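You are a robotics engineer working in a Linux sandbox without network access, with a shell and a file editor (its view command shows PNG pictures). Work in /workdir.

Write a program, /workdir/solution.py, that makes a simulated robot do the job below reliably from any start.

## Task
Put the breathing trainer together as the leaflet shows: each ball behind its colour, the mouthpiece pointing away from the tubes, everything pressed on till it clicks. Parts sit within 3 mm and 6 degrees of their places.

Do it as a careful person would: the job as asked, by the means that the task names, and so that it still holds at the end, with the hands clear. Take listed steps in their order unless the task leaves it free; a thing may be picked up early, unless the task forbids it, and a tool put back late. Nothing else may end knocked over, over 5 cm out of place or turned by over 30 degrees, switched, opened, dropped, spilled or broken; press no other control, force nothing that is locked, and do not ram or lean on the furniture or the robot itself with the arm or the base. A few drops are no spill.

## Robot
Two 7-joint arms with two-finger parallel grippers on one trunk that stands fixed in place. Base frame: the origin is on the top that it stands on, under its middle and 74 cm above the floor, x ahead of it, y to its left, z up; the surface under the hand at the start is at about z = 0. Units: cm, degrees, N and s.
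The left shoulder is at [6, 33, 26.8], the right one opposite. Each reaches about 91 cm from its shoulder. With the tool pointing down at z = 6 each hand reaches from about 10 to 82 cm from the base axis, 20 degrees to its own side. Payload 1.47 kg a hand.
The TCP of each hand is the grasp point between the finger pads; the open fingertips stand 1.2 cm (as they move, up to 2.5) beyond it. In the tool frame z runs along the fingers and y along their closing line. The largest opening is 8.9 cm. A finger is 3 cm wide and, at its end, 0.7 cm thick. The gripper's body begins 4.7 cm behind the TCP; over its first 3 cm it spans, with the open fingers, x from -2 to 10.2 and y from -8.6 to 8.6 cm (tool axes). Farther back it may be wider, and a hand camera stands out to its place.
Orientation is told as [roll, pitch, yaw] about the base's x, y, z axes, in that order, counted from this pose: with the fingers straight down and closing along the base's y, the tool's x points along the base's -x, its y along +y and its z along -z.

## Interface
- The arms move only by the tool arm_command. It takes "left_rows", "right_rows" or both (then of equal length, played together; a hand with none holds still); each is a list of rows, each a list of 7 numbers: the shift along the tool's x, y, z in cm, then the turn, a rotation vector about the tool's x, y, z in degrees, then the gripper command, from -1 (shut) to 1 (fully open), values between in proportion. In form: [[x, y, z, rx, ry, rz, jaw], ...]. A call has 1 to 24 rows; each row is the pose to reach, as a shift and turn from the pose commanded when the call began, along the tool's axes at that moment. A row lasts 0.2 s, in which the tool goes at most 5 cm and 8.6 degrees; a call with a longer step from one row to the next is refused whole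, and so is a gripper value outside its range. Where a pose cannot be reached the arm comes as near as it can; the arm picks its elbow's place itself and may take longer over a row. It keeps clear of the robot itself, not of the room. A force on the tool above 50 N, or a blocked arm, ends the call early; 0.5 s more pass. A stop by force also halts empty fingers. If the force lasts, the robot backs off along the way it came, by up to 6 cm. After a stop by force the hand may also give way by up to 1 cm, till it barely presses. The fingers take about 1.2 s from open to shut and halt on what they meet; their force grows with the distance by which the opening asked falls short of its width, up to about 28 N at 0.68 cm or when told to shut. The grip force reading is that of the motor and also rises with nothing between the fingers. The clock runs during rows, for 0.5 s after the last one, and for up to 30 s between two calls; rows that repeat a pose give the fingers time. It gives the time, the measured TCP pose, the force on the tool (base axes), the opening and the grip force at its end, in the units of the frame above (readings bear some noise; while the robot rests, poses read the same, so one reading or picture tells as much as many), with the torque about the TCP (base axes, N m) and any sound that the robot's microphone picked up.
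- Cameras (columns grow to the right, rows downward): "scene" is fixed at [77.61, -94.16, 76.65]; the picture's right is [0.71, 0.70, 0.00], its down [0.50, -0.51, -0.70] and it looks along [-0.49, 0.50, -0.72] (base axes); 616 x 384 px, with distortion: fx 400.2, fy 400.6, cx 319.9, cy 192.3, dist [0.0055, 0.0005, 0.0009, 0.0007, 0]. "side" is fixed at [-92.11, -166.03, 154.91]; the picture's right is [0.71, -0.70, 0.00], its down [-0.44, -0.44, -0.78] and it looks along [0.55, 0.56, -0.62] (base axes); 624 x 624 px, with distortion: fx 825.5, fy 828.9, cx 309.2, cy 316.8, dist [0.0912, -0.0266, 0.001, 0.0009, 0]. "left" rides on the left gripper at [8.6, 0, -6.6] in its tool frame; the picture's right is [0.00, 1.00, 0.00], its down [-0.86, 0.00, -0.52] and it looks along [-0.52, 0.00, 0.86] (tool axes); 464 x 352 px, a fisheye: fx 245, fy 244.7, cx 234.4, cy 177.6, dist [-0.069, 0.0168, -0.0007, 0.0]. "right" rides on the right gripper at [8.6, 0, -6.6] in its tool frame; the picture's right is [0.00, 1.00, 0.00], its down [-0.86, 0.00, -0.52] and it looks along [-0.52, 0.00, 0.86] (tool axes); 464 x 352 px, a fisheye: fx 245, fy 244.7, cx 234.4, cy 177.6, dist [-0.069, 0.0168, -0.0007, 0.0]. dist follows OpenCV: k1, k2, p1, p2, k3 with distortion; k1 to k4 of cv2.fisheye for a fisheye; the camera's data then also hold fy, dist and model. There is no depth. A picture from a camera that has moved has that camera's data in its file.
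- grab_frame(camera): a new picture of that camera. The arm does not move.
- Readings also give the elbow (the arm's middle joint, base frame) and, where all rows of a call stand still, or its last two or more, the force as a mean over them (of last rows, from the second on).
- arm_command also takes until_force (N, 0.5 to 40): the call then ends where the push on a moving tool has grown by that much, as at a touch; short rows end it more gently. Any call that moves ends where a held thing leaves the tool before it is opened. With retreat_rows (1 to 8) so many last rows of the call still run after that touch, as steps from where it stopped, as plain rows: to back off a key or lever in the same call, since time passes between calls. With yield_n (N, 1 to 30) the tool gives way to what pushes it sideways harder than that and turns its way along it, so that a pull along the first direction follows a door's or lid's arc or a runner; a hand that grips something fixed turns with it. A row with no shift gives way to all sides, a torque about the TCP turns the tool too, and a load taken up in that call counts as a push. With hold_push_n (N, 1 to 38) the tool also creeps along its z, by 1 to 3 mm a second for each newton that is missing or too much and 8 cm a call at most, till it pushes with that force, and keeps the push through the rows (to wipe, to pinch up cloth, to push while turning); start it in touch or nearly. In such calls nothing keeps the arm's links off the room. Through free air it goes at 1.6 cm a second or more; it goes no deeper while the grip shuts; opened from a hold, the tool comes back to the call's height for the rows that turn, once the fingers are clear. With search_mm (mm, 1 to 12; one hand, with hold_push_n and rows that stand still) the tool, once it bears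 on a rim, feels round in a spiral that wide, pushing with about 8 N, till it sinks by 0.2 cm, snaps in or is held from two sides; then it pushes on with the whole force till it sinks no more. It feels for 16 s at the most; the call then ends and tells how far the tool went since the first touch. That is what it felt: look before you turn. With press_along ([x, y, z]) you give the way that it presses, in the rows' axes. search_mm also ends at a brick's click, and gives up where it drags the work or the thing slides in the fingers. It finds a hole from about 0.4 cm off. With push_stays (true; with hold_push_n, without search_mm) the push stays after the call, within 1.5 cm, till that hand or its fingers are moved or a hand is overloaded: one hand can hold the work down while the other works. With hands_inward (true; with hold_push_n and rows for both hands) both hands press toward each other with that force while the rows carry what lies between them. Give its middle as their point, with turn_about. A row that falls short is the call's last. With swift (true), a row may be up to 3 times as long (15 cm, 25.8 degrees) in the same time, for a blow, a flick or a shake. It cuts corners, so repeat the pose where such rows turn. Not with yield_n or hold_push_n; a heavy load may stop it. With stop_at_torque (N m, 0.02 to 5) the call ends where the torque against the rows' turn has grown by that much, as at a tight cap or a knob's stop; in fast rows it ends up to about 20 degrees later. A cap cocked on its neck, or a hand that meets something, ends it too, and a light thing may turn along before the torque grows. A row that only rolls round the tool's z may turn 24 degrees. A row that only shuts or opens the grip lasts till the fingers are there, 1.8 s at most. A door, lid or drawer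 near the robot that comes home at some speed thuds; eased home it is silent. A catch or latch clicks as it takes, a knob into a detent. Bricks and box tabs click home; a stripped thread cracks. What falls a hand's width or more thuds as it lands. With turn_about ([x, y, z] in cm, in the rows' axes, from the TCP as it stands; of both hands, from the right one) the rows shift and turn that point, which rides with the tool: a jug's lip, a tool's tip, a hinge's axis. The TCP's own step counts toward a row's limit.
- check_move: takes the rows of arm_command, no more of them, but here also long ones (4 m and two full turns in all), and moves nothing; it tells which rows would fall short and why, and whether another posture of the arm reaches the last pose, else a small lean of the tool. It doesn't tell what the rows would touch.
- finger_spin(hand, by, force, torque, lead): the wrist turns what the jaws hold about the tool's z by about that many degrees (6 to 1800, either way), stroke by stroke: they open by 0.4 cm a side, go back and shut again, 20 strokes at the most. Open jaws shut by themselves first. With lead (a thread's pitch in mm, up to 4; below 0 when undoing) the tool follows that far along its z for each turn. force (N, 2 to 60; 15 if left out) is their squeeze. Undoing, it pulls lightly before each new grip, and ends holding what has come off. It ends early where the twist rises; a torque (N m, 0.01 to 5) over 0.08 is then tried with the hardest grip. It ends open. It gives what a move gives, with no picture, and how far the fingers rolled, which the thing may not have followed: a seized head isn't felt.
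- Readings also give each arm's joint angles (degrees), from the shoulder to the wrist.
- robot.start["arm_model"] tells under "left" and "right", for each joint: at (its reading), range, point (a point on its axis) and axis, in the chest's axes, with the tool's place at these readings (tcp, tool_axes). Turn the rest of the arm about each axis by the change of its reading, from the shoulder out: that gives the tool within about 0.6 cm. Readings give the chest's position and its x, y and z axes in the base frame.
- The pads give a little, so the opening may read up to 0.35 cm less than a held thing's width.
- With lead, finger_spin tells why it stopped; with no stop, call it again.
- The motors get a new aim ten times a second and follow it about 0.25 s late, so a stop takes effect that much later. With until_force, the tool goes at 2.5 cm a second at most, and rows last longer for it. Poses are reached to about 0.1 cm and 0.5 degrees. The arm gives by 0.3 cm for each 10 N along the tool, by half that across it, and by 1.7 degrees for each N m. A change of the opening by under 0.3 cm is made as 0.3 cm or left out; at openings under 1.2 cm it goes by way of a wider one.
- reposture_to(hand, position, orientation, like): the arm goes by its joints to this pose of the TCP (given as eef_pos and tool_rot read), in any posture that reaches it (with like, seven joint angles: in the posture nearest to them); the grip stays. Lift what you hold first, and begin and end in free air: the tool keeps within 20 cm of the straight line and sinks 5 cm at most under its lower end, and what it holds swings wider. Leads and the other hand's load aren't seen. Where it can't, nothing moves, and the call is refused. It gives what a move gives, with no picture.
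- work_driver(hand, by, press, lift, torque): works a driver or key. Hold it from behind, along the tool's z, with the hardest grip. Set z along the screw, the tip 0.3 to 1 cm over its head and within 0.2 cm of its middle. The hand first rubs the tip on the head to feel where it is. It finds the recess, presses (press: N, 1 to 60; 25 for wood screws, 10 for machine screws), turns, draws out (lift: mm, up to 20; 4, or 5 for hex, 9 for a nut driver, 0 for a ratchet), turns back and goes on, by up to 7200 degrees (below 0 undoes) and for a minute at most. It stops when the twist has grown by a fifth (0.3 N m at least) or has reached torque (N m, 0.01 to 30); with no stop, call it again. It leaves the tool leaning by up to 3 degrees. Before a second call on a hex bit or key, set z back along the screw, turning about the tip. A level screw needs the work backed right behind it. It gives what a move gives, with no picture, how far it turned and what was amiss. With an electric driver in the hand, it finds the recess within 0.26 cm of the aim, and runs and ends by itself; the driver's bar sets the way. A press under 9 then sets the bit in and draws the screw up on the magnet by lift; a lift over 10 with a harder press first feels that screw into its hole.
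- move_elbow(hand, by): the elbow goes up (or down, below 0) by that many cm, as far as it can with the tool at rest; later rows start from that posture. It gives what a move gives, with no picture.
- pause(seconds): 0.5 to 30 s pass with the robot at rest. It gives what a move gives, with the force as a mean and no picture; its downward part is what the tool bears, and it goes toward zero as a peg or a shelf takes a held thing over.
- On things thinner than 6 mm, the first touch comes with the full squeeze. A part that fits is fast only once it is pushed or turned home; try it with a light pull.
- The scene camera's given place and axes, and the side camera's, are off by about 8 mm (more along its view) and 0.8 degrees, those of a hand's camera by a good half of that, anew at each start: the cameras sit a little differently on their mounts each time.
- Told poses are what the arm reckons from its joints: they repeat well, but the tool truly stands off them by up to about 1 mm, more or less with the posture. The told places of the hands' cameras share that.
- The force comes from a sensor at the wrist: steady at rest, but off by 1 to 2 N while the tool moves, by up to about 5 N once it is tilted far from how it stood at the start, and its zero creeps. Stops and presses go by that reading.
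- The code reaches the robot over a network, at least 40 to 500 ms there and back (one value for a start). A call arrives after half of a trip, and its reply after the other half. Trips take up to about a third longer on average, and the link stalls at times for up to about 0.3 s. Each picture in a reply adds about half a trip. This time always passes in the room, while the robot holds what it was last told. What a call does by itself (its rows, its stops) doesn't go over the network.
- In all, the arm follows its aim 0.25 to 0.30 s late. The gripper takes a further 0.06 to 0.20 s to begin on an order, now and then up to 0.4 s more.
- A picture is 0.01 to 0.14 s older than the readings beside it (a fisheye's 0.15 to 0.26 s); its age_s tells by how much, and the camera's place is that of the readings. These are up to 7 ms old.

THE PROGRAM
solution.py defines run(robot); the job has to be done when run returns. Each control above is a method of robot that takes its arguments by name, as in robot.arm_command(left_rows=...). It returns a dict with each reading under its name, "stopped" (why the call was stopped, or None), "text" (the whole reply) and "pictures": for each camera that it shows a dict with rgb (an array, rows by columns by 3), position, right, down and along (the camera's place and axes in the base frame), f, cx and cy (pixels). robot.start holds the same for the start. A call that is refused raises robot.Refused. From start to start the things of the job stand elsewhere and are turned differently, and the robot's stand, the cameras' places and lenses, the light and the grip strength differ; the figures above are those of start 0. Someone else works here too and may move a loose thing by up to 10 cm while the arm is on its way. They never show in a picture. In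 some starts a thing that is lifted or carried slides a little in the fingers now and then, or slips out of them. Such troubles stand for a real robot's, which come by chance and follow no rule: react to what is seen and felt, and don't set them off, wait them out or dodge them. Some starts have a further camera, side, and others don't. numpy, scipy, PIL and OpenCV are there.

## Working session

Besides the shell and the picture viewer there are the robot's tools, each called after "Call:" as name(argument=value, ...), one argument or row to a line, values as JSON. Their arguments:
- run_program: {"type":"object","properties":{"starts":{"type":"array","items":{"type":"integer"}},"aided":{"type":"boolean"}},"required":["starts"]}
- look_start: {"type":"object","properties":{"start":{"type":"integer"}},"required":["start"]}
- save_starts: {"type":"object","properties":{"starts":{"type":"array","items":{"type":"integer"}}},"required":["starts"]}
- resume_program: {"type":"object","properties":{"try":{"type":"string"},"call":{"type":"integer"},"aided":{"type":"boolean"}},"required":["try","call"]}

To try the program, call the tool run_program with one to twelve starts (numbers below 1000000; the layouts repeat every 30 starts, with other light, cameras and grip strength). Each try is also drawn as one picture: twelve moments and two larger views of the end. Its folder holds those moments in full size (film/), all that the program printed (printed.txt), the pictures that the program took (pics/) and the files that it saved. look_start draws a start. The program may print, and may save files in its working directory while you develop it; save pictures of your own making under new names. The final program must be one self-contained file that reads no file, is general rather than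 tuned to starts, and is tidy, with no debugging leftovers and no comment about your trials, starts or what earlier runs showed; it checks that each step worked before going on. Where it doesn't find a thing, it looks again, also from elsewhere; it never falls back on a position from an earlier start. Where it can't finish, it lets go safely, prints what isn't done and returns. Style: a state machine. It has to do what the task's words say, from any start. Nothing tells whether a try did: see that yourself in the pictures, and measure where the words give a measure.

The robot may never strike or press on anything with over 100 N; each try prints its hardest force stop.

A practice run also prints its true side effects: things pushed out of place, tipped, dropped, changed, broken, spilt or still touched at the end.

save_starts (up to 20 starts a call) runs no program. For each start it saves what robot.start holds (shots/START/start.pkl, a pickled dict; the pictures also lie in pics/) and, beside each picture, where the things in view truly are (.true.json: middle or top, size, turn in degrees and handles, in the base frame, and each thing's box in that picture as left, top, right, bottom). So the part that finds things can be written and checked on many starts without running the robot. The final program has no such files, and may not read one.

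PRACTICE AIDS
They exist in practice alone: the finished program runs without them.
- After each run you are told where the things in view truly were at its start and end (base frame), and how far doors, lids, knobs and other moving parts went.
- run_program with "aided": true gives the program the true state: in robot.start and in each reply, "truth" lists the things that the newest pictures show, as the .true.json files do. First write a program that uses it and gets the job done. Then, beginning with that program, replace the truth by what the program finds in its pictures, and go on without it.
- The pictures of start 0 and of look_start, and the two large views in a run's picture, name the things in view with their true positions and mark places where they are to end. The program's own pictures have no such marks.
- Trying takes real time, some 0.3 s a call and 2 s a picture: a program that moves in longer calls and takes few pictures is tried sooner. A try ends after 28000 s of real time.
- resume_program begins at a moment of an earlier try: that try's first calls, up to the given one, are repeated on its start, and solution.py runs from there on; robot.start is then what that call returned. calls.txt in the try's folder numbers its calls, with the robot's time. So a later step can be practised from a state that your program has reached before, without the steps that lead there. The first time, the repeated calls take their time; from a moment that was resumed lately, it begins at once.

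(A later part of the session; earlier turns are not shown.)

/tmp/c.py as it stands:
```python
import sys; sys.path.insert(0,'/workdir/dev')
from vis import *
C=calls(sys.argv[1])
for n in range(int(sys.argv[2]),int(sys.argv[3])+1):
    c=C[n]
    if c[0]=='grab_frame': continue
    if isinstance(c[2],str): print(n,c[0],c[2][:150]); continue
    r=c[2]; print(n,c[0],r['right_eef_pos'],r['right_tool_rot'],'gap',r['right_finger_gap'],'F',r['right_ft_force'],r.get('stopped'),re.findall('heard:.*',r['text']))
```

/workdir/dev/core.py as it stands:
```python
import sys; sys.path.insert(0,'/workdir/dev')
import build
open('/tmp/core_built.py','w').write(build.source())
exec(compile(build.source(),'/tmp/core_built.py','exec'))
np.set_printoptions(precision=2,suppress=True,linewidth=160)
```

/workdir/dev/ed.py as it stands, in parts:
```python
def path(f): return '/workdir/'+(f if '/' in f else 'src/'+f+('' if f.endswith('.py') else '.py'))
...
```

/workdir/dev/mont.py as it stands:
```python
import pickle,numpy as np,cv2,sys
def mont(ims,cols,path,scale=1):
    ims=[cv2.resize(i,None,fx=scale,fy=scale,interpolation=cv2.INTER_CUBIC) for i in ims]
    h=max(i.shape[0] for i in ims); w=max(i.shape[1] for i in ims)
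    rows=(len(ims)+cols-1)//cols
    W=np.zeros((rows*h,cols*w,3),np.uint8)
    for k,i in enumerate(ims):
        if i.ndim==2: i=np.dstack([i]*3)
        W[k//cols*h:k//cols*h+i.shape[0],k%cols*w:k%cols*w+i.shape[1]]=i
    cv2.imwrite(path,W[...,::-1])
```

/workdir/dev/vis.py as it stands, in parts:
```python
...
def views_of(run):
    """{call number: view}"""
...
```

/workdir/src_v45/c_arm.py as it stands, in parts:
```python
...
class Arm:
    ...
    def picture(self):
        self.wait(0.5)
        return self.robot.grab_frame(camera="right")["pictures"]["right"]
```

Call:
run_program(
  starts=[246,251,252,253,254,255,256,257,258,259,260,261],
)

```text
start 246: the program ran to its end; ended at 749 s after 397 calls; force stops 0; side effects: none; picture: runs/045_start246/film.png
truly, at the start (base frame, cm): trainer base middle [30.3, -47.3, 6.9], turned 95.0 degrees; red ball middle [16.9, -29.6, 1.7], turned 150.0 degrees; yellow ball middle [22.8, -19.2, 1.7], turned 150.0 degrees; green ball middle [19.8, -24.4, 1.7], turned 150.0 degrees; clear tube middle [29.8, -23.2, 6.4], turned 150.0 degrees; clear tube middle [26.8, -28.4, 6.4], turned 150.0 degrees; clear tube middle [23.8, -33.6, 6.4], turned 150.0 degrees; trainer cover middle [44.8, -69.3, 0.9], turned -88.0 degrees; air filter middle [17.1, -48.3, 1.9], turned -22.0 degrees; mouthpiece middle [27.1, -71.9, 1.6], turned -72.0 degrees; blue lead middle [38.4, -10.3, 0.2]; red lead middle [38.4, -1.3, 0.2]; blue plug middle [23.7, -8.0, 0.6], turned -90.0 degrees; red plug middle [23.7, -3.6, 0.6], turned -90.0 degrees; blue plug middle [23.7, -12.6, 0.6], turned -90.0 degrees; red plug middle [23.7, 1.0, 0.6], turned -90.0 degrees
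truly, at the end (base frame, cm): trainer base middle [30.1, -48.5, 6.9], turned -90.0 degrees; red ball middle [32.6, -43.6, 2.7], turned 172.0 degrees; yellow ball middle [32.6, -47.5, 2.7], turned 15.0 degrees; green ball middle [32.6, -51.2, 2.7], turned 30.0 degrees; clear tube middle [32.6, -47.4, 7.4], turned 15.0 degrees; clear tube middle [32.5, -51.2, 7.4], turned 45.0 degrees; clear tube middle [32.6, -43.6, 7.4], turned 120.0 degrees; trainer cover middle [32.5, -48.5, 13.4], turned -90.0 degrees; air filter middle [27.1, -53.3, 3.5], turned -127.0 degrees; mouthpiece middle [26.1, -53.2, 6.0], turned -90.0 degrees; filter holder middle [27.0, -64.0, 0.5], turned -90.0 degrees; leaflet middle [51.3, -36.9, 13.3], turned -88.0 degrees; peg drainer middle [23.3, -26.4, 1.0], turned -120.0 degrees; blue plug middle [23.7, -12.6, 0.6], turned -90.0 degrees
pick: the part slipped out of the fingers
pick: the mouthpiece is not where it was
All steps are made. The last look could not confirm: tube behind the yellow dot.

start 251: the program ran to its end; ended at 654 s after 410 calls; force stops 0; side effects: none; picture: runs/045_start251/film.png
truly, at the start (base frame, cm): trainer base middle [26.7, -46.2, 6.9], turned -6.0 degrees; red ball middle [18.6, -33.6, 1.7], turned -172.0 degrees; yellow ball middle [17.0, -21.7, 1.7], turned -172.0 degrees; green ball middle [17.8, -27.6, 1.7], turned -172.0 degrees; clear tube middle [24.9, -20.6, 6.4], turned -172.0 degrees; clear tube middle [25.7, -26.6, 6.4], turned -172.0 degrees; clear tube middle [26.5, -32.5, 6.4], turned -172.0 degrees; trainer cover middle [40.5, -73.6, 0.9], turned 104.0 degrees; air filter middle [12.1, -54.1, 1.9], turned 40.0 degrees; mouthpiece middle [26.3, -72.4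, 1.2], turned 36.0 degrees; blue lead middle [38.5, -10.3, 0.2]; red lead middle [38.4, -1.3, 0.2]; lead chart middle [59.1, 16.0, 8.9], turned -90.0 degrees; blue plug middle [23.7, -8.0, 0.6], turned -90.0 degrees; red plug middle [23.7, -3.6, 0.6], turned -90.0 degrees; blue plug middle [23.7, -12.6, 0.6], turned -90.0 degrees
truly, at the end (base frame, cm): trainer base middle [26.9, -46.4, 6.9], turned -8.0 degrees; red ball middle [22.3, -43.4, 2.7], turned 29.0 degrees; yellow ball middle [26.1, -43.9, 2.7], turned -113.0 degrees; green ball middle [29.9, -44.4, 2.7], turned -6.0 degrees; clear tube middle [29.9, -44.3, 7.4], turned 141.0 degrees; clear tube middle [26.1, -43.8, 7.4], turned 115.0 degrees; clear tube middle [22.4, -43.3, 7.4], turned 151.0 degrees; trainer cover middle [27.2, -44.0, 13.4], turned -7.0 degrees; air filter middle [31.3, -50.0, 3.5], turned 18.0 degrees; mouthpiece middle [31.1, -51.0, 6.0], turned -7.0 degrees; filter holder middle [27.0, -64.0, 0.5], turned -90.0 degrees; peg drainer middle [21.7, -27.2, 1.0], turned -82.0 degrees; leaflet middle [58.4, -46.6, 13.3], turned -90.0 degrees; blue plug middle [23.7, -12.6, 0.6], turned -90.0 degrees
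square_up: the mouthpiece is not in its seat
All steps are made.

start 252: the program ran to its end; ended at 622 s after 334 calls; force stops 0; side effects: none; picture: runs/045_start252/film.png
truly, at the start (base frame, cm): trainer base middle [19.1, -54.2, 6.9], turned -23.0 degrees; red ball middle [23.9, -35.1, 1.7], turned -54.0 degrees; yellow ball middle [19.9, -24.6, 1.7], turned -178.0 degrees; green ball middle [20.2, -30.6, 1.7], turned -178.0 degrees; clear tube middle [27.9, -24.3, 6.4], turned -178.0 degrees; clear tube middle [28.2, -30.3, 6.4], turned -178.0 degrees; clear tube middle [28.4, -36.3, 6.4], turned -178.0 degrees; trainer cover middle [34.9, -57.3, 0.9], turned -96.0 degrees; air filter middle [3.1, -51.1, 1.9], turned -58.0 degrees; mouthpiece middle [22.1, -82.9, 1.6], turned -32.0 degrees; lead chart middle [54.1, 11.0, 8.9], turned -90.0 degrees; red lead middle [33.4, -6.3, 0.2]; blue lead middle [33.5, -15.3, 0.2]; pad board middle [25.5, 11.0, 1.4], turned -90.0 degrees; filter holder middle [22.0, -69.0, 0.5], turned -90.0 degrees; red plug middle [18.7, -4.0, 0.6], turned -90.0 degrees
truly, at the end (base frame, cm): trainer base middle [19.3, -54.3, 6.9], turned -23.0 degrees; red ball middle [15.7, -50.2, 2.7], turned -58.0 degrees; yellow ball middle [19.1, -51.6, 2.7], turned 137.0 degrees; green ball middle [22.7, -53.2, 2.7], turned 151.0 degrees; clear tube middle [19.2, -51.6, 7.4], turned 141.0 degrees; clear tube middle [22.7, -53.1, 7.4], turned -129.0 degrees; clear tube middle [15.7, -50.1, 7.4], turned 157.0 degrees; trainer cover middle [20.2, -52.1, 13.4], turned -24.0 degrees; air filter middle [22.5, -58.9, 3.5], turned -65.0 degrees; mouthpiece middle [22.0, -59.9, 6.0], turned -24.0 degrees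; filter holder middle [22.0, -69.0, 0.5], turned -90.0 degrees; leaflet middle [50.9, -60.8, 13.3], turned -90.0 degrees; peg drainer middle [24.1, -30.5, 1.0], turned -88.0 degrees
pick: the tube is not where it was
All steps are made.

start 253: the program ran to its end; ended at 997 s after 530 calls; force stops 0; side effects: none; picture: runs/045_start253/film.png
truly, at the start (base frame, cm): trainer base middle [31.5, -49.0, 6.9], turned 129.0 degrees; red ball middle [21.0, -32.6, 1.7], turned -176.0 degrees; yellow ball middle [20.3, -20.6, 1.7], turned -176.0 degrees; green ball middle [24.5, -27.3, 1.7], turned 143.0 degrees; clear tube middle [28.3, -20.1, 6.4], turned -176.0 degrees; clear tube middle [28.6, -26.1, 6.4], turned -176.0 degrees; clear tube middle [29.0, -32.1, 6.4], turned -176.0 degrees; trainer cover middle [36.9, -76.3, 0.9], turned 175.0 degrees; air filter middle [15.0, -65.8, 1.9], turned -14.0 degrees; mouthpiece middle [24.2, -73.4, 1.2], turned -70.0 degrees; red lead middle [38.4, -1.3, 0.2]; blue lead middle [38.5, -10.3, 0.2]; red plug middle [23.7, -3.6, 0.6], turned -90.0 degrees; blue plug middle [23.7, -8.0, 0.6], turned -90.0 degrees; red plug middle [23.7, 1.0, 0.6], turned -90.0 degrees; blue plug middle [23.7, -12.6, 0.6], turned -90.0 degrees
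truly, at the end (base frame, cm): trainer base middle [31.6, -48.7, 6.9], turned 129.0 degrees; red ball middle [32.9, -54.1, 2.7], turned 91.0 degrees; yellow ball middle [30.5, -51.2, 2.7], turned -48.0 degrees; green ball middle [28.1, -48.1, 2.7], turned 60.0 degrees; clear tube middle [28.0, -48.1, 7.4], turned 130.0 degrees; clear tube middle [30.4, -51.1, 7.4], turned 81.0 degrees; clear tube middle [32.8, -54.0, 7.4], turned -141.0 degrees; trainer cover middle [29.7, -50.2, 13.4], turned 129.0 degrees; air filter middle [30.9, -43.1, 3.5], turned -48.0 degrees; mouthpiece middle [31.7, -42.4, 6.0], turned 129.0 degrees; leaflet middle [57.6, -46.4, 13.3], turned -88.0 degrees; peg drainer middle [24.6, -26.4, 1.0], turned -86.0 degrees; filter holder middle [27.0, -64.0, 0.5], turned -90.0 degrees; blue plug middle [23.7, -12.6, 0.6], turned -90.0 degrees; blue lead middle [38.5, -10.3, 0.2]; blue plug middle [23.7, -8.0, 0.6], turned -90.0 degrees
pick: the part slipped out of the fingers
All steps are made.

start 254: the program ran to its end; ended at 874 s after 510 calls; force stops 0; side effects: none; picture: runs/045_start254/film.png
truly, at the start (base frame, cm): trainer base middle [24.8, -49.0, 6.9], turned 69.0 degrees; red ball middle [22.8, -28.8, 1.7], turned 145.0 degrees; yellow ball middle [29.6, -16.6, 1.7], turned 24.0 degrees; green ball middle [26.2, -23.9, 1.7], turned 145.0 degrees; clear tube middle [36.2, -23.5, 6.4], turned 145.0 degrees; clear tube middle [32.8, -28.4, 6.4], turned 145.0 degrees; clear tube middle [29.4, -33.4, 6.4], turned 145.0 degrees; trainer cover middle [11.6, -61.8, 0.9], turned 90.0 degrees; air filter middle [38.4, -51.6, 1.9], turned -64.0 degrees; mouthpiece middle [19.1, -71.7, 1.2], turned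 -29.0 degrees; red lead middle [38.4, -1.3, 0.2]; blue lead middle [38.5, -10.3, 0.2]; leaflet middle [59.0, -47.2, 13.3], turned -92.0 degrees; lead chart middle [59.1, 16.0, 8.9], turned -90.0 degrees; peg drainer middle [29.5, -26.2, 1.0], turned -125.0 degrees; red plug middle [23.7, -3.6, 0.6], turned -90.0 degrees
truly, at the end (base frame, cm): trainer base middle [24.7, -48.5, 6.9], turned 69.0 degrees; red ball middle [20.7, -52.2, 2.7], turned -20.0 degrees; yellow ball middle [22.0, -48.8, 2.7], turned -23.0 degrees; green ball middle [23.4, -45.2, 2.7], turned 26.0 degrees; clear tube middle [23.4, -45.1, 7.4], turned 30.0 degrees; clear tube middle [22.0, -48.7, 7.4], turned -171.0 degrees; clear tube middle [20.7, -52.2, 7.4], turned 115.0 degrees; trainer cover middle [22.4, -47.7, 13.4], turned 69.0 degrees; air filter middle [29.2, -45.1, 3.5], turned -62.0 degrees; mouthpiece middle [30.2, -45.5, 6.0], turned 68.0 degrees; filter holder middle [27.0, -64.0, 0.5], turned -90.0 degrees; peg drainer middle [29.5, -26.1, 1.0], turned -125.0 degrees; leaflet middle [59.0, -47.2, 13.3], turned -92.0 degrees; blue plug middle [23.7, -12.6, 0.6], turned -90.0 degrees; blue lead middle [38.5, -10.3, 0.2]; blue plug middle [23.7, -8.0, 0.6], turned -90.0 degrees
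pick: the part slipped out of the fingers
All steps are made.

start 255: the program ran to its end; ended at 1232 s after 711 calls; force stops 0; side effects: none; picture: runs/045_start255/film.png
truly, at the start (base frame, cm): trainer base middle [18.0, -16.1, 6.9], turned 179.0 degrees; red ball middle [10.1, 4.4, 1.7], turned 152.0 degrees; yellow ball middle [15.9, 14.9, 1.7], turned 152.0 degrees; green ball middle [13.0, 9.6, 1.7], turned 152.0 degrees; clear tube middle [22.9, 11.1, 6.4], turned 152.0 degrees; clear tube middle [20.0, 5.8, 6.4], turned 152.0 degrees; clear tube middle [17.2, 0.6, 6.4], turned 152.0 degrees; trainer cover middle [34.1, -7.3, 0.9], turned -93.0 degrees; air filter middle [35.0, -34.3, 1.9], turned 172.0 degrees; mouthpiece middle [14.5, -40.4, 1.6], turned -39.0 degrees; leaflet middle [53.8, -17.3, 13.3], turned -91.0 degrees; filter holder middle [22.0, -29.0, 0.5], turned -90.0 degrees; blue lead middle [33.5, 24.7, 0.2]; peg drainer middle [16.5, 7.7, 1.0], turned -118.0 degrees; blue plug middle [18.7, 22.4, 0.6], turned -90.0 degrees; red lead middle [33.4, 33.7, 0.2]
truly, at the end (base frame, cm): trainer base middle [18.1, -16.0, 6.9], turned 179.0 degrees; red ball middle [22.9, -18.5, 2.7], turned 46.0 degrees; yellow ball middle [19.3, -18.3, 2.7], turned -154.0 degrees; green ball middle [15.3, -18.3, 2.7], turned -75.0 degrees; clear tube middle [19.2, -18.4, 7.4], turned 118.0 degrees; clear tube middle [15.4, -18.3, 7.4], turned -152.0 degrees; clear tube middle [23.0, -18.5, 7.4], turned -77.0 degrees; trainer cover middle [18.1, -18.4, 13.4], turned 178.0 degrees; air filter middle [13.4, -12.8, 3.5], turned -174.0 degrees; mouthpiece middle [13.6, -11.4, 6.2], turned 175.0 degrees; filter holder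 middle [22.0, -29.0, 0.5], turned -90.0 degrees; leaflet middle [53.8, -17.3, 13.3], turned -91.0 degrees
carry: the part slipped out of the fingers
pick: the tube is not where it was
push_home: the mouthpiece did not click home
push_home: the mouthpiece did not click home
find: the mouthpiece is nowhere to be seen
find: the mouthpiece is nowhere to be seen
find: the mouthpiece is nowhere to be seen
Not done: mouthpiece

start 256: the program ran to its end; ended at 552 s after 330 calls; force stops 0; side effects: none; picture: runs/045_start256/film.png
truly, at the start (base frame, cm): trainer base middle [30.1, -48.5, 6.9], turned 8.0 degrees; red ball middle [19.4, -30.2, 1.7], turned 157.0 degrees; yellow ball middle [24.2, -19.2, 1.7], turned 157.0 degrees; green ball middle [20.5, -23.1, 1.7], turned -39.0 degrees; clear tube middle [31.5, -22.4, 6.4], turned 157.0 degrees; clear tube middle [29.1, -27.9, 6.4], turned 157.0 degrees; clear tube middle [26.8, -33.4, 6.4], turned 157.0 degrees; trainer cover middle [46.1, -69.0, 0.9], turned 172.0 degrees; air filter middle [12.1, -52.4, 1.9], turned -27.0 degrees; mouthpiece middle [20.2, -75.9, 1.6], turned -68.0 degrees; blue lead middle [38.5, -10.3, 0.2]; red lead middle [38.4, -1.3, 0.2]; blue plug middle [23.7, -8.0, 0.6], turned -90.0 degrees; red plug middle [23.7, -3.6, 0.6], turned -90.0 degrees; blue plug middle [23.7, -12.6, 0.6], turned -90.0 degrees; leaflet middle [55.1, -39.0, 13.3], turned -102.0 degrees
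truly, at the end (base frame, cm): trainer base middle [30.0, -48.3, 6.9], turned 7.0 degrees; red ball middle [24.8, -46.5, 2.7], turned -23.0 degrees; yellow ball middle [28.7, -46.0, 2.7], turned 19.0 degrees; green ball middle [32.4, -45.6, 2.7], turned -73.0 degrees; clear tube middle [32.4, -45.6, 7.4], turned -129.0 degrees; clear tube middle [28.6, -46.0, 7.4], turned 141.0 degrees; clear tube middle [24.8, -46.5, 7.4], turned 82.0 degrees; trainer cover middle [29.7, -45.9, 13.4], turned 7.0 degrees; air filter middle [35.1, -50.7, 3.5], turned -20.0 degrees; mouthpiece middle [35.2, -51.8, 6.0], turned 6.0 degrees; filter holder middle [27.0, -64.0, 0.5], turned -90.0 degrees; leaflet middle [55.1, -39.0, 13.3], turned -102.0 degrees; peg drainer middle [25.3, -26.0, 1.0], turned -114.0 degrees; blue plug middle [23.7, -12.6, 0.6], turned -90.0 degrees
All steps are made.

start 257: the program ran to its end; ended at 683 s after 394 calls; force stops 0; side effects: none; picture: runs/045_start257/film.png
truly, at the start (base frame, cm): trainer base middle [21.0, -53.0, 6.9], turned -87.0 degrees; red ball middle [23.1, -38.3, 1.7], turned -158.0 degrees; yellow ball middle [18.5, -27.2, 1.7], turned -158.0 degrees; green ball middle [22.0, -30.7, 1.7], turned 94.0 degrees; clear tube middle [26.0, -24.2, 6.4], turned -158.0 degrees; clear tube middle [28.2, -29.8, 6.4], turned -158.0 degrees; clear tube middle [30.5, -35.3, 6.4], turned -158.0 degrees; trainer cover middle [34.1, -73.5, 0.9], turned 103.0 degrees; air filter middle [9.2, -59.6, 1.9], turned 4.0 degrees; mouthpiece middle [10.5, -75.0, 1.6], turned -34.0 degrees; lead chart middle [54.1, 11.0, 8.9], turned -90.0 degrees; red lead middle [33.4, -6.3, 0.2]; blue lead middle [33.4, -15.3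, 0.2]; pad board middle [25.5, 11.0, 1.4], turned -90.0 degrees; filter holder middle [22.0, -69.0, 0.5], turned -90.0 degrees; red plug middle [18.7, -4.0, 0.6], turned -90.0 degrees
truly, at the end (base frame, cm): trainer base middle [21.1, -53.0, 6.9], turned -88.0 degrees; red ball middle [23.4, -47.9, 2.7], turned 167.0 degrees; yellow ball middle [23.4, -51.7, 2.7], turned 126.0 degrees; green ball middle [23.7, -55.6, 2.7], turned -3.0 degrees; clear tube middle [23.6, -55.6, 7.4], turned -145.0 degrees; clear tube middle [23.5, -51.8, 7.4], turned -43.0 degrees; clear tube middle [23.3, -48.0, 7.4], turned -18.0 degrees; trainer cover middle [23.5, -52.9, 13.4], turned -87.0 degrees; air filter middle [18.3, -57.9, 3.5], turned -68.0 degrees; mouthpiece middle [17.3, -57.9, 6.1], turned -91.0 degrees; filter holder middle [22.0, -69.0, 0.5], turned -90.0 degrees; peg drainer middle [24.5, -31.3, 1.0], turned -68.0 degrees; leaflet middle [52.3, -51.7, 13.3], turned -88.0 degrees; blue plug middle [18.7, -17.6, 0.6], turned -90.0 degrees
All steps are made.

start 258: the program ran to its end; ended at 670 s after 358 calls; force stops 0; side effects: none; picture: runs/045_start258/film.png
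truly, at the start (base frame, cm): trainer base middle [18.9, -13.3, 6.9], turned 6.0 degrees; red ball middle [12.6, 2.6, 1.7], turned 173.0 degrees; yellow ball middle [14.0, 14.5, 1.7], turned 173.0 degrees; green ball middle [13.3, 8.5, 1.7], turned 173.0 degrees; clear tube middle [22.0, 13.5, 6.4], turned 173.0 degrees; clear tube middle [21.2, 7.6, 6.4], turned 173.0 degrees; clear tube middle [20.5, 1.6, 6.4], turned 173.0 degrees; trainer cover middle [35.7, -30.2, 0.9], turned 87.0 degrees; air filter middle [24.0, -47.1, 1.9], turned 32.0 degrees; mouthpiece middle [27.2, -39.9, 1.6], turned -62.0 degrees; leaflet middle [53.8, -13.4, 13.3], turned -90.0 degrees; filter holder middle [22.0, -29.0, 0.5], turned -90.0 degrees; blue lead middle [33.5, 24.7, 0.2]
truly, at the end (base frame, cm): trainer base middle [19.0, -13.5, 6.9], turned 5.0 degrees; red ball middle [13.9, -11.5, 2.7], turned -39.0 degrees; yellow ball middle [17.7, -11.1, 2.7], turned 172.0 degrees; green ball middle [21.5, -10.9, 2.7], turned -8.0 degrees; clear tube middle [21.5, -10.8, 7.4], turned 170.0 degrees; clear tube middle [17.7, -11.2, 7.4], turned -50.0 degrees; clear tube middle [13.9, -11.5, 7.4], turned 70.0 degrees; trainer cover middle [18.8, -11.1, 13.4], turned 5.0 degrees; air filter middle [24.1, -16.0, 3.5], turned -7.0 degrees; mouthpiece middle [24.1, -17.1, 6.0], turned 4.0 degrees; filter holder middle [22.0, -29.0, 0.5], turned -90.0 degrees; peg drainer middle [17.2, 8.0, 1.0], turned -97.0 degrees; leaflet middle [53.8, -13.4, 13.3], turned -90.0 degrees; blue plug middle [18.7, 22.4, 0.6], turned -90.0 degrees
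pick: the cover is not where it was
pick: the part slipped out of the fingers
All steps are made. The last look could not confirm: tube behind the yellow dot, tube behind the green dot.

start 259: the program ran to its end; ended at 801 s after 427 calls; force stops 0; side effects: none; picture: runs/045_start259/film.png
truly, at the start (base frame, cm): trainer base middle [23.5, -39.9, 6.9], turned -149.0 degrees; red ball middle [17.5, -23.7, 1.7], turned -163.0 degrees; yellow ball middle [13.8, -12.1, 1.7], turned -162.0 degrees; green ball middle [24.0, -24.4, 1.7], turned -74.0 degrees; clear tube middle [21.4, -9.7, 6.4], turned -162.0 degrees; clear tube middle [23.3, -15.4, 6.4], turned -162.0 degrees; clear tube middle [25.1, -21.1, 6.4], turned -162.0 degrees; trainer cover middle [38.4, -48.9, 0.9], turned 105.0 degrees; air filter middle [37.5, -36.9, 1.9], turned 158.0 degrees; mouthpiece middle [18.6, -55.1, 1.2], turned 56.0 degrees; blue lead middle [38.5, -0.3, 0.2]; red lead middle [38.4, 8.7, 0.2]; blue plug middle [23.7, -2.6, 0.6], turned -90.0 degrees; blue plug middle [23.7, 2.0, 0.6], turned -90.0 degrees; red plug middle [23.7, 6.4, 0.6], turned -90.0 degrees; red plug middle [23.7, 11.0, 0.6], turned -90.0 degrees
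truly, at the end (base frame, cm): trainer base middle [23.9, -39.3, 6.9], turned 91.0 degrees; red ball middle [21.7, -44.3, 2.7], turned -11.0 degrees; yellow ball middle [21.5, -40.4, 2.7], turned 82.0 degrees; green ball middle [21.5, -36.6, 2.7], turned 146.0 degrees; clear tube middle [21.5, -36.7, 7.4], turned 46.0 degrees; clear tube middle [21.6, -40.5, 7.4], turned 46.0 degrees; clear tube middle [21.6, -44.3, 7.4], turned 91.0 degrees; trainer cover middle [21.5, -39.4, 13.4], turned 91.0 degrees; air filter middle [26.8, -34.5, 3.5], turned -142.0 degrees; mouthpiece middle [27.9, -34.5, 6.0], turned 91.0 degrees; filter holder middle [27.0, -54.0, 0.5], turned -90.0 degrees; peg drainer middle [19.5, -16.8, 1.0], turned -72.0 degrees; leaflet middle [58.8, -38.5, 13.3], turned -86.0 degrees; blue plug middle [23.7, -2.6, 0.6], turned -90.0 degrees; blue lead middle [38.5, -0.3, 0.2]; blue plug middle [23.7, 2.0, 0.6], turned -90.0 degrees
All steps are made.

start 260: the program ran to its end; ended at 666 s after 338 calls; force stops 0; side effects: none; picture: runs/045_start260/film.png
truly, at the start (base frame, cm): trainer base middle [17.7, -51.0, 6.9], turned -103.0 degrees; red ball middle [21.2, -35.1, 1.7], turned 174.0 degrees; yellow ball middle [22.4, -23.1, 1.7], turned 174.0 degrees; green ball middle [20.4, -27.6, 1.7], turned -79.0 degrees; clear tube middle [30.4, -23.9, 6.4], turned 174.0 degrees; clear tube middle [29.8, -29.9, 6.4], turned 174.0 degrees; clear tube middle [29.2, -35.9, 6.4], turned 174.0 degrees; trainer cover middle [33.7, -67.8, 0.9], turned 86.0 degrees; air filter middle [37.0, -47.6, 1.9], turned -22.0 degrees; mouthpiece middle [19.0, -73.2, 1.6], turned -63.0 degrees; red lead middle [38.4, -1.3,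 0.2]; lead chart middle [59.1, 16.0, 8.9], turned -90.0 degrees; filter holder middle [27.0, -64.0, 0.5], turned -90.0 degrees; blue lead middle [38.4, -10.3, 0.2]; red plug middle [23.7, -3.6, 0.6], turned -90.0 degrees; red plug middle [23.7, 1.0, 0.6], turned -90.0 degrees
truly, at the end (base frame, cm): trainer base middle [17.8, -51.1, 6.9], turned -104.0 degrees; red ball middle [21.3, -47.0, 2.7], turned -126.0 degrees; yellow ball middle [20.4, -50.6, 2.7], turned 122.0 degrees; green ball middle [19.5, -54.4, 2.7], turned 161.0 degrees; clear tube middle [19.5, -54.3, 7.4], turned 75.0 degrees; clear tube middle [20.4, -50.7, 7.4], turned 32.0 degrees; clear tube middle [21.3, -47.0, 7.4], turned -178.0 degrees; trainer cover middle [20.1, -51.7, 13.4], turned -103.0 degrees; air filter middle [13.7, -55.1, 3.5], turned -97.0 degrees; mouthpiece middle [12.7, -54.8, 6.0], turned -105.0 degrees; filter holder middle [27.0, -64.0, 0.5], turned -90.0 degrees; peg drainer middle [25.8, -29.6, 1.0], turned -96.0 degrees; leaflet middle [55.4, -43.9, 13.3], turned -87.0 degrees
All steps are made. The last look could not confirm: tube behind the red dot, tube behind the yellow dot, tube behind the green dot.

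start 261: the program ran to its end; ended at 671 s after 425 calls; force stops 0; side effects: none; picture: runs/045_start261/film.png
truly, at the start (base frame, cm): trainer base middle [30.8, -38.5, 6.9], turned 95.0 degrees; red ball middle [13.6, -22.0, 1.7], turned 163.0 degrees; yellow ball middle [17.1, -10.5, 1.7], turned 163.0 degrees; green ball middle [15.3, -16.3, 1.7], turned 163.0 degrees; clear tube middle [24.7, -12.9, 6.4], turned 163.0 degrees; clear tube middle [23.0, -18.6, 6.4], turned 163.0 degrees; clear tube middle [21.3, -24.4, 6.4], turned 163.0 degrees; trainer cover middle [38.8, -58.4, 0.9], turned -20.0 degrees; air filter middle [14.3, -69.3, 1.9], turned 41.0 degrees; mouthpiece middle [21.1, -63.4, 1.2], turned 174.0 degrees; leaflet middle [59.4, -49.7, 13.3], turned -87.0 degrees; blue lead middle [38.5, -0.3, 0.2]; red lead middle [38.4, 8.7, 0.2]; filter holder middle [27.0, -54.0, 0.5], turned -90.0 degrees; blue plug middle [23.7, -2.6, 0.6], turned -90.0 degrees; blue plug middle [23.7, 2.0, 0.6], turned -90.0 degrees
truly, at the end (base frame, cm): trainer base middle [30.9, -38.5, 6.9], turned 95.0 degrees; red ball middle [28.9, -43.6, 2.7], turned 85.0 degrees; yellow ball middle [28.6, -39.7, 2.7], turned -123.0 degrees; green ball middle [28.2, -36.0, 2.7], turned 19.0 degrees; clear tube middle [28.2, -36.0, 7.4], turned 65.0 degrees; clear tube middle [28.6, -39.8, 7.4], turned 51.0 degrees; clear tube middle [28.9, -43.6, 7.4], turned 111.0 degrees; trainer cover middle [28.5, -38.7, 13.4], turned 95.0 degrees; air filter middle [33.4, -33.5, 3.5], turned 91.0 degrees; mouthpiece middle [34.5, -33.4, 6.0], turned 95.0 degrees; filter holder middle [27.0, -54.0, 0.5], turned -90.0 degrees; peg drainer middle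 [19.1, -17.5, 1.0], turned -107.0 degrees; leaflet middle [59.4, -49.7, 13.3], turned -87.0 degrees; blue plug middle [23.7, -2.6, 0.6], turned -90.0 degrees; blue lead middle [38.5, -0.3, 0.2]; blue plug middle [23.7, 2.0, 0.6], turned -90.0 degrees
All steps are made.
```

```bash
cd /workdir; python3 dev/sum.py 045 700; grep -n -A75 "plan ('mouthpiece'" runs/045_start255/log.txt | cut -c1-200 | head -110
```

```text
045_start246 F | bas> V | bas> | tub t0.10 P-0.03* | tub | tub t0.09 P0.01* F | tub t0.12 P0.03* | red SLID | yel | gre | cov t0.13 P0.03* | fil t0.19 P0.08* | mou !!mouthpiece is not where it was@352 F | mou t0.56 P-0.00* END
045_start251 F | tub SLID t0.07 P-0.01* | tub t0.10 P0.06* | tub t0.09 P0.04* | red | yel | gre | cov t0.15 P0.06* F | fil t0.18 P0.05* V | mou> | mou t0.57 SLID !!mouthpiece is not in its seat@355 | mou SLID t0.60 SLID P-0.02* END
045_start252 F | tub t0.10 P-0.04* | tub !!tube is not where it was@73 | tub t0.10 P0.06* F | tub t0.11 P0.03* | red | yel | gre | cov t0.10 P0.11 P0.00* F | fil t0.16 P0.04* | mou t0.62 P0.07* END
045_start253 F | tub t0.08 P-0.02* | tub t0.59 SLID t0.66 t0.66 t0.67 t0.08 P-0.04* | tub t0.10 P0.01* | red | yel SLID | gre SLID | cov t0.14 P0.06* V | fil F V | fil> V | fil> | fil> V | fil t0.14 P0.04* V | mou> | mou t0.55 SLID P0.07* END
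045_start254 F | tub t0.10 P-0.01* | tub t0.09 P-0.04* | tub SLID t0.19 P0.08* | red | yel | gre | cov t0.14 P0.15 P0.05* | fil F V | fil> SLID | fil> | fil SLID t0.18 P0.09* V | mou> | mou t0.55 SLID P0.01* END
045_start255 F | tub t0.72 t0.12 P-0.02* | tub | tub t0.18 P0.06* F | tub !!tube is not where it was@138 F | tub t0.09 P-0.05* | red SLID | yel | gre | cov t0.17 P0.08* | fil t0.16 | mou> V | mou> | mou SLID t0.76 SLID t0.88 t0.78 t0.87 t0.57 P0.56 P0.56 P0.52 P10.45 !!mouthpiece did not click home@439 P10.44 !!mouthpiece did not click home@449 F !!mouthpiece is nowhere to be seen@540 F !!mouthpiece is nowhere to be seen@625 F !!mouthpiece is nowhere to be seen@710
045_start256 F | tub t0.11 P0.02* | tub t0.02 P-0.14* | tub t0.13 P-0.02* | red | yel | gre SLID | cov t0.16 P0.08* V | fil t0.17 P0.08* | mou t0.58 SLID P0.09* END
045_start257 F | tub t0.60 t0.10 P-0.02* | tub t0.70 t0.71 t0.72 t0.71 t0.11 P-0.01* | tub t0.09 P-0.02* | red SLID | yel | gre SLID | cov SLID t0.60 t0.52 t0.47 t0.14 P0.06* | fil t1.03 t0.99 t0.18 P0.06* | mou SLID t0.67 SLID P0.50 SLID P-0.13* END
045_start258 F | tub SLID t0.15 P0.01* | tub t0.10 P0.01* | tub t0.10 P0.00* | red | yel | gre | cov !!cover is not where it was@223 F | cov> V | cov> F | cov SLID t0.17 P0.03* | fil t0.14 P0.05* | mou t0.55 P0.02* END
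045_start259 F | bas> V | bas> | tub t0.12 P0.05* | tub t0.10 P-0.01* | tub t0.10 P0.02* | red | yel | gre | cov t0.17 P0.07* | fil t0.16 P0.03* V | mou> | mou> V | mou t0.55 SLID P0.01* END
045_start260 F | tub t0.11 P0.01* | tub t0.73 t0.71 t0.13 P-0.04* | tub t0.12 P0.03* | red | yel | gre | cov t0.43 t0.12 P-0.00* | fil t0.15 P0.05* | mou t0.53 P0.02* END
045_start261 F | tub t0.53 t0.55 t0.54 t-0.05 P-0.10* | tub t0.50 t0.01 P-0.03* | tub t0.08 P0.02* | red | yel | gre | cov SLID t0.44 t0.40 t0.10 P-0.01* | fil t0.18 P0.19 P0.06* V | mou> | mou> | mou t0.56 SLID P0.06* END
200:   plan ('mouthpiece', False, 'lean 31>31 cost 9.3', '[15.16 -39.44 0.00]', '[30.00 -45.00 0.00]')
201-VERIFY call 324 t 575.6 cpu 80
202-   spot mouthpiece 3 views [0.84 0.83 0.54 0.54 0.53]  ['at [14.54 -40.32 1.55]']
203-   study mouthpiece True 3 views [0.84 0.84 0.84 0.84 0.84]  at [14.54 -40.32 1.55]
204-CHOOSE call 333 t None cpu 89
205:   plan ('mouthpiece', False, 'lean 31>31 cost 9.3', '[15.20 -39.50 0.00]', '[30.00 -45.00 0.00]')
206-PICK call 333 t None cpu 90
207-   track mouthpiece True 0.81/61 at [14.54 -40.37 1.55]
208-   track mouthpiece True 0.99/110 0.94/171 0.94/174 at [14.56 -40.39 1.55]
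209-   closed 4.52 27.2 [1.7, 0.5, 0.2]
210-   hold0 0.92/107 0.87 bias [0.04 0.13 -0.04 0.06 -0.25 0.09] at [14.64 -40.28 1.57]
211-CARRY call 346 t 620.2 cpu 90
212-   hold same 0.92 at [14.66 -40.26 17.62] n 348
213-SET_DOWN call 350 t 625.7 cpu 90
214-   hold (1, 0.64) 0.75/108 saw [0.02 -0.00 -0.02 -0.00 -0.48 0.00]  gap 4.52 at [30.99 -44.92 17.58] n 352
215-   hold same 0.72 at [30.98 -44.87 3.45] n 355
216-CHOOSE call 359 t 643.5 cpu 90
217:   plan ('mouthpiece', True, 'lean 11>11 cost 2.1', '[30.00 -45.00 0.00]', '[13.48 -12.75 4.40]')
218-PICK call 359 t 643.5 cpu 91
219-   track mouthpiece True 0.98/67 at [31.10 -44.97 1.55]
220-   track mouthpiece True 0.99/113 0.99/180 0.99/180 at [31.12 -44.98 1.55]
221-   closed 2.48 28.1 [0.6, 0.7, 0.0]
222-   hold0 0.98/119 0.95 bias [-0.01 0.11 -0.03 0.13 -0.46 0.08] at [31.17 -44.82 1.57]
223-CARRY call 373 t 667.4 cpu 91
224-   hold (1, 0.38) 0.97/121 saw [0.02 -0.00 -0.02 0.00 -1.44 0.04] SLID [0.02 -0.00 -0.02 0.00 -1.44 0.04] gap 2.48 at [31.27 -44.83 17.60] n 375
225-ALIGN call 376 t 671.9 cpu 92
226-   hold same 0.82 at [13.45 -11.58 17.60] n 378
227-   track base True 1.00/133 1.00/133 at [18.18 -15.91 6.85]
228-   hold (36, 0.74) 0.61/115 saw [-0.07 0.00 0.05 -0.00 -0.43 -0.01]  gap 2.48 at [13.37 -11.70 8.33] n 381
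229-   track base True 0.98/123 0.99/258 0.99/258 at [18.18 -15.88 6.85]
230-FEEL call 381 t None cpu 93
231-   bear 0 short [-0.05 0.02 0.76] cop [-0.40 0.00] F [-2.6, -3.2, 6.1]  n 385
232-   hold (36, 0.1) 0.66/129 saw [-0.02 -0.00 -0.07 1.13 -3.11 6.66] SLID [-0.02 -0.00 -0.07 1.13 -3.11 6.66] gap 2.48 at [13.52 -11.60 7.54] n 388
233-   bear 0 short [0.04 -0.04 0.88] cop [-0.61 0.06] F [-4.0, -0.7, 5.9]  n 392
234-   hold (36, 0.49) 0.63/127 saw [-0.03 0.00 -0.00 0.05 -1.31 0.48]  gap 2.48 at [13.50 -11.74 7.42] n 395
235-   bear 0 short [-0.03 -0.00 0.78] cop [0.98 1.13] F [4.1, -3.3, 6.1]  n 399
236-   hold (36, 0.55) 0.65/125 saw [-0.04 0.00 0.00 0.02 -1.33 0.20]  gap 2.48 at [13.27 -11.68 7.42] n 402
237-   bear 0 short [0.00 0.23 0.87] cop [-0.42 -0.91] F [-0.7, -1.9, 6.3]  n 407
238-   hold (36, 0.15) 0.31/114 saw [-0.19 0.00 0.10 -0.22 1.57 -1.92]  gap 2.48 at [13.40 -11.51 7.39] n 410
239-   bear 0 short [-0.05 0.15 0.57] cop [-0.14 -0.39] F [-0.4, -1.8, 5.9]  n 415
240-SQUARE_UP call 415 t 724.0 cpu 97
241-   hold (36, 0.14) 0.29/121 saw [-0.08 0.00 0.10 0.22 -1.36 1.92]  gap 2.48 at [13.37 -11.43 6.51] n 418
242-   track base True 0.99/110 0.99/110 at [18.22 -15.78 6.85]
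243-   off_seat [0.10 -0.04 0.57 -0.02 0.17 0.15]
244-PRESS_ON call 418 t None cpu 98
245-   sink True [0.72 14.30] short [-0.10 0.05 0.56] F [0.2, 0.3, 0.7] [] n 419
246-SQUARE_UP call 419 t 730.0 cpu 98
247-   hold (36, 0.16) 0.23/121 saw [-0.08 0.00 0.10 0.16 -1.49 1.41]  gap 2.48 at [13.37 -11.42 6.50] n 421
248-   track base True 0.99/111 0.99/111 at [18.21 -15.77 6.85]
249-   off_seat [0.09 -0.03 0.56 -0.02 0.17 0.23]
250-PRESS_ON call 421 t None cpu 99
251-   sink True [0.71 19.60] short [-0.08 0.05 0.56] F [0.2, 0.6, 1.4] [] n 422
252-SQUARE_UP call 422 t 735.5 cpu 99
253-   hold (36, 0.18) 0.26/121 saw [-0.07 0.00 0.11 0.04 -1.89 0.34]  gap 2.48 at [13.36 -11.43 6.49] n 424
254-   track base True 0.96/111 0.96/111 at [18.19 -15.80 6.85]
255-   off_seat [0.07 -0.08 0.56 0.12 -0.11 0.29]
256-PRESS_ON call 424 t None cpu 100
257-   sink True [0.71 23.90] short [-0.08 0.12 0.52] F [2.5, 1.5, 1.6] [] n 425
258-SQUARE_UP call 425 t 741.5 cpu 100
259-   hold (36, 0.12) 0.24/121 saw [-0.05 0.00 0.09 -0.03 -1.46 -0.26]  gap 2.48 at [13.34 -11.46 6.49] n 427
260-   track base True 0.99/112 0.99/112 at [18.18 -15.82 6.85]
261-   off_seat [0.10 -0.10 0.52 -0.27 -0.26 0.01]
262-PRESS_ON call 427 t None cpu 102
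263-CHECK call 429 t 747.6 cpu 102
264-   track base True 0.98/158 0.98/158 at [18.18 -15.87 6.85]
265-   inseat mouthpiece True 0.51/69 [-0.05 0.03 0.16 1.68 1.11 0.18] at [13.50 -11.69 6.08]
266-PUSH_HOME call 432 t None cpu 102
267-   track base True 0.96/130 0.96/130 at [18.18 -15.87 6.85]
268-   sink True [2.00 25.00] short [13.63 -12.26 10.45] F [0.2, -1.2, 3.3] [] n 438
269-   !! Trouble the mouthpiece did not click home | call 439 tool [13.67 -12.30 18.33] gap 0.0 None [0.4, 0.9, -0.4]
270-RECOVER call 439 t 767.1 cpu 102
271-CHOOSE call 439 t 767.1 cpu 102
272-CHECK call 439 t 767.1 cpu 102
273-   track base True 0.99/144 0.99/145 at [18.19 -15.86 6.85]
274-   inseat mouthpiece True 0.38/68 [-0.02 -0.04 0.15 1.66 -0.03 -0.85] at [13.53 -11.61 6.07]
275-PUSH_HOME call 442 t None cpu 102
276-   track base True 0.97/130 0.97/130 at [18.19 -15.89 6.85]
277-   sink True [2.00 25.00] short [13.64 -12.28 10.44] F [0.2, -0.8, 3.0] [] n 448
278-   !! Trouble the mouthpiece did not click home | call 449 tool [13.63 -12.29 18.35] gap 0.0 None [0.6, 0.7, -0.5]
279-RECOVER call 449 t 786.3 cpu 103
280-CHOOSE call 449 t 786.3 cpu 103
281-CHECK call 449 t 786.3 cpu 103
282-   track base True 0.99/144 0.99/145 at [18.17 -15.83 6.85]
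283-   inseat mouthpiece False 0.36/68 [-0.08 -0.05 0.01 1.86 0.96 -3.00] at [13.59 -11.57 5.92]
284-   track base True 0.93/146 0.92/146 at [18.20 -15.86 6.85]
285-   inseat mouthpiece False 0.35/73 [0.16 -0.01 -0.03 2.97 0.35 -5.43] at [13.46 -11.60 5.87]
286-CHOOSE call 455 t None cpu 103
287-FIND call 455 t None cpu 103
288-   spot mouthpiece 2 views [0.93 0.92 0.39 0.33 0.19]  []
289-   spot mouthpiece 2 views [0.92 0.92 0.25 0.17 0.15]  []
290-   spot mouthpiece 6 views [0.99 0.98 0.91 0.85 0.11]  []
291-   spot mouthpiece 1 views [0.97 0.96 0.33 0.14 0.12]  []
292-   spot mouthpiece 1 views [0.95 0.95 0.59 0.55 0.50]  []
```

```bash
cd /workdir; sed -n 178,200p runs/045_start255/log.txt | cut -c1-200; python3 /tmp/c.py 045_start255 310 324 | cut -c1-170;  python3 /tmp/c.py 045_start255 381 449 | grep arm_command | cut -c1-150; cat > /tmp/v2.py <<'E'
import sys; sys.path.insert(0,'/workdir/dev')
from vis import *
V=views_of(sys.argv[1]); ns=[n for n in V if int(sys.argv[2])<=n<=int(sys.argv[3])]
x0,y0,x1,y1=map(int,sys.argv[4:8])
ims=[]
for n in ns:
    im=cv2.resize(V[n].picture['rgb'][y0:y1,x0:x1],None,fx=2,fy=2,interpolation=cv2.INTER_CUBIC); cv2.putText(im,str(n),(5,20),0,.7,(255,255,0),2); ims.append(im)
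mont(ims,4,'/tmp/m.png'); print(ns)
E
python3 /tmp/v2.py 045_start255 374 456 142 120 322 290
```

```text
   bear 0 short [0.03 0.01 0.17] cop [-1.13 0.94] F [-2.1, -3.7, 6.1]  n 291
PRESS_ON call 291 t 518.7 cpu 76
   sink True [0.32 19.90] short [0.04 -0.02 0.08] F [-0.3, 0.1, -2.4] ['heard: snap'] n 292
CHOOSE call 294 t 524.6 cpu 76
   plan ('filter', True, 'lean 22>22 cost 2.5', '[35.09 -34.28 0.00]', '[13.43 -12.89 1.55]')
PICK call 294 t 524.6 cpu 78
   track filter True 0.94/76 at [35.12 -34.29 1.92]
   track filter True 0.86/136 0.89/212 0.89/212 at [35.13 -34.24 1.92]
   closed 3.76 27.8 [0.3, 0.7, -0.5]
   hold0 0.79/145 0.78 bias [-0.11 0.13 -0.00 -0.24 -0.92 0.10] at [35.05 -34.09 1.90]
CARRY call 307 t 548.9 cpu 78
   hold same 0.84 at [35.04 -34.17 17.92] n 309
ALIGN call 310 t 552.7 cpu 78
   hold same 0.75 at [13.34 -12.77 17.94] n 312
   track base True 0.99/183 0.98/185 at [18.21 -15.91 6.85]
   hold same 0.77 at [13.40 -12.65 5.98] n 315
   track base True 0.88/179 0.94/363 0.93/362 at [18.21 -15.86 6.85]
FEEL call 315 t None cpu 79
   bear 0 short [-0.03 0.02 0.16] cop [0.40 0.50] F [-1.3, -2.3, 9.5]  n 321
PRESS_ON call 321 t 569.6 cpu 79
   sink True [0.31 12.50] short [-0.06 0.04 0.06] F [-0.2, 0.1, 0.5] ['heard: snap'] n 322
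CHOOSE call 324 t 575.6 cpu 79
   plan ('mouthpiece', False, 'lean 31>31 cost 9.3', '[15.16 -39.44 0.00]', '[30.00 -45.00 0.00]')
310 reposture_to [13.47, -12.35, 19.24] [0.5, -22.2, -105.7] gap 3.76 F [-0.1, 0.8, -1.1] None []
311 pause [13.57, -12.37, 19.22] [0.5, -22.2, -105.8] gap 3.76 F [0.0, 0.9, -0.9] None []
313 arm_command [13.63, -12.22, 7.32] [0.3, -21.7, -105.7] gap 3.76 F [0.1, 0.6, -0.9] None []
314 pause [13.63, -12.23, 7.32] [0.3, -21.7, -105.7] gap 3.76 F [0.0, 0.7, -0.9] None []
316 arm_command [13.63, -12.17, 6.61] [0.5, -22.4, -106.3] gap 3.76 F [0.1, 0.9, -0.7] None []
317 arm_command [13.58, -12.21, 5.76] [0.5, -22.4, -106.3] gap 3.76 F [0.0, 0.9, -0.8] stopped in row 11 (right hand): the force on the tool changed by as much as was ask
318 arm_command [13.59, -12.21, 5.39] [0.5, -22.4, -106.3] gap 3.76 F [0.0, 0.9, -0.5] None []
319 arm_command [13.6, -12.21, 5.07] [0.5, -22.4, -106.3] gap 3.76 F [0.0, 1.1, -0.6] None []
320 arm_command [13.61, -12.17, 4.94] [0.4, -22.4, -106.3] gap 3.76 F [-0.6, -0.3, 4.3] None []
321 arm_command [13.61, -12.16, 4.93] [0.4, -22.6, -106.3] gap 3.76 F [-1.3, -2.3, 9.5] None []
322 arm_command [13.59, -12.14, 4.83] [0.2, -22.5, -106.3] gap 3.76 F [-0.2, 0.1, 0.5] stopped in row 7 (right hand): the force on the tool changed by as much as was aske
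323 arm_command [13.59, -12.14, 4.82] [0.2, -22.5, -106.3] gap 4.84 F [-0.1, 1.1, -0.7] None []
324 arm_command [13.52, -12.25, 18.7] [0.2, -22.3, -106.3] gap 4.84 F [0.0, 1.3, -0.7] None []
382 arm_command [13.51, -12.52, 9.1] [0.1, -8.9, -91.5] gap 2.48 F [0.5, 0.7, -0.8] None []
383 arm_command [13.42, -12.54, 8.38] [0.1, -8.9, -91.5] gap 2.48 F [0.1, 0.3, 0.0] stopped in row 9 (right hand): the force on the tool changed by as
384 arm_command [13.42, -12.51, 8.23] [0.0, -9.0, -91.5] gap 2.48 F [-0.8, -1.2, 2.8] None []
385 arm_command [13.43, -12.5, 8.09] [-0.1, -9.2, -91.5] gap 2.48 F [-2.6, -3.2, 6.1] None []
386 arm_command [13.43, -12.49, 8.81] [0.1, -8.8, -91.5] gap 2.48 F [0.3, 0.7, -1.0] None []
389 arm_command [13.42, -12.61, 8.61] [0.8, -6.1, -84.5] gap 2.48 F [0.3, 0.6, -0.9] None []
390 arm_command [13.51, -12.71, 8.62] [0.8, -6.1, -84.6] gap 2.48 F [0.2, 0.8, -0.9] None []
391 arm_command [13.55, -12.71, 8.22] [0.7, -6.1, -84.6] gap 2.48 F [-0.3, 0.5, -0.6] stopped in row 8 (right hand): the force on the tool changed by 
392 arm_command [13.48, -12.63, 8.15] [0.5, -6.1, -84.5] gap 2.48 F [-4.0, -0.7, 5.9] None []
393 arm_command [13.54, -12.74, 8.71] [0.8, -6.1, -84.6] gap 2.48 F [0.3, 0.7, -0.8] None []
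396 arm_command [13.3, -12.65, 8.74] [0.4, -6.4, -84.5] gap 2.48 F [0.2, 1.0, -0.6] None []
397 arm_command [13.42, -12.6, 8.25] [0.4, -6.4, -84.5] gap 2.48 F [0.4, 1.0, -0.7] stopped in row 8 (right hand): the force on the tool changed by as
398 arm_command [13.43, -12.6, 8.15] [0.6, -6.5, -84.6] gap 2.48 F [2.5, -1.2, 3.9] None []
399 arm_command [13.4, -12.57, 8.05] [0.7, -6.6, -84.6] gap 2.48 F [4.1, -3.3, 6.1] None []
400 arm_command [13.31, -12.65, 8.64] [0.3, -6.5, -84.5] gap 2.48 F [0.2, 0.5, -1.0] None []
403 arm_command [13.44, -12.4, 8.72] [0.7, -6.2, -84.6] gap 2.48 F [0.2, 0.5, -0.8] None []
404 arm_command [13.47, -12.52, 8.6] [0.7, -6.2, -84.6] gap 2.48 F [0.4, 0.7, -0.7] None []
405 arm_command [13.42, -12.43, 8.73] [0.8, -6.1, -84.6] gap 2.48 F [0.1, 0.7, -0.7] None []
406 arm_command [13.42, -12.39, 8.19] [0.7, -6.2, -84.6] gap 2.48 F [0.0, 0.6, -0.5] stopped in row 8 (right hand): the force on the tool changed by a
407 arm_command [13.43, -12.35, 8.14] [0.7, -6.3, -84.6] gap 2.48 F [-0.7, -1.9, 6.3] None []
408 arm_command [13.4, -12.45, 8.73] [0.7, -6.1, -84.6] gap 2.48 F [0.2, 0.7, -0.7] None []
411 arm_command [13.36, -12.42, 8.73] [0.7, -6.2, -84.6] gap 2.48 F [0.4, 0.7, -0.9] None []
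412 arm_command [13.38, -12.42, 8.19] [0.7, -6.2, -84.6] gap 2.48 F [0.1, 0.5, -0.1] stopped in row 8 (right hand): the force on the tool changed by a
413 arm_command [13.39, -12.4, 8.03] [0.7, -6.3, -84.6] gap 2.48 F [-0.4, -0.6, 2.6] None []
414 arm_command [13.38, -12.43, 7.87] [0.7, -6.3, -84.6] gap 2.48 F [-0.2, -1.1, 3.9] None []
415 arm_command [13.38, -12.43, 7.84] [0.7, -6.3, -84.6] gap 2.48 F [-0.4, -1.8, 5.9] None []
416 arm_command [13.38, -12.43, 7.84] [0.7, -6.2, -84.6] gap 2.48 F [-0.2, -0.4, 2.5] None []
419 arm_command [13.38, -12.43, 7.83] [0.7, -6.2, -84.6] gap 2.48 F [0.2, 0.3, 0.7] stopped in row 8 (right hand): the force on the tool changed by as
422 arm_command [13.4, -12.4, 7.83] [0.4, -6.4, -84.5] gap 2.48 F [0.2, 0.6, 1.4] stopped in row 10 (right hand): the force on the tool changed by as 
425 arm_command [13.38, -12.35, 7.79] [0.6, -6.5, -84.6] gap 2.48 F [2.5, 1.5, 1.6] stopped in row 13 (right hand): the force on the tool changed by a
428 arm_command [13.38, -12.45, 7.7] [0.3, -5.9, -84.5] gap 3.48 F [0.3, 0.8, -0.8] None []
429 arm_command [13.36, -12.46, 18.65] [0.4, -6.2, -84.5] gap 3.48 F [0.2, 1.1, -0.7] None []
433 arm_command [13.59, -8.75, 19.81] [0.2, -16.9, -91.4] gap 0.0 F [0.1, 1.0, -0.6] None []
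437 arm_command [13.42, -12.79, 11.55] [0.0, -0.1, -90.0] gap 0.0 F [0.7, 0.7, -0.4] None []
438 arm_command [13.63, -12.26, 10.45] [0.2, 0.6, -89.9] gap 0.0 F [0.2, -1.2, 3.3] stopped in row 19 (right hand): the force on the tool changed by a
439 arm_command [13.67, -12.3, 18.33] [0.3, 0.8, -89.9] gap 0.0 F [0.4, 0.9, -0.4] None []
443 arm_command [13.53, -8.77, 19.76] [-0.1, -16.9, -91.4] gap 0.0 F [0.2, 1.2, -0.7] None []
447 arm_command [13.46, -12.79, 11.49] [-0.1, -0.1, -89.9] gap 0.0 F [0.2, 0.6, -0.6] None []
448 arm_command [13.64, -12.28, 10.44] [0.1, 0.7, -89.7] gap 0.0 F [0.2, -0.8, 3.0] stopped in row 19 (right hand): the force on the tool changed by a
449 arm_command [13.63, -12.29, 18.35] [0.1, 0.9, -89.7] gap 0.0 F [0.6, 0.7, -0.5] None []
[375, 378, 381, 388, 395, 402, 410, 418, 421, 424, 427, 432, 436, 442, 446, 452, 455]
```

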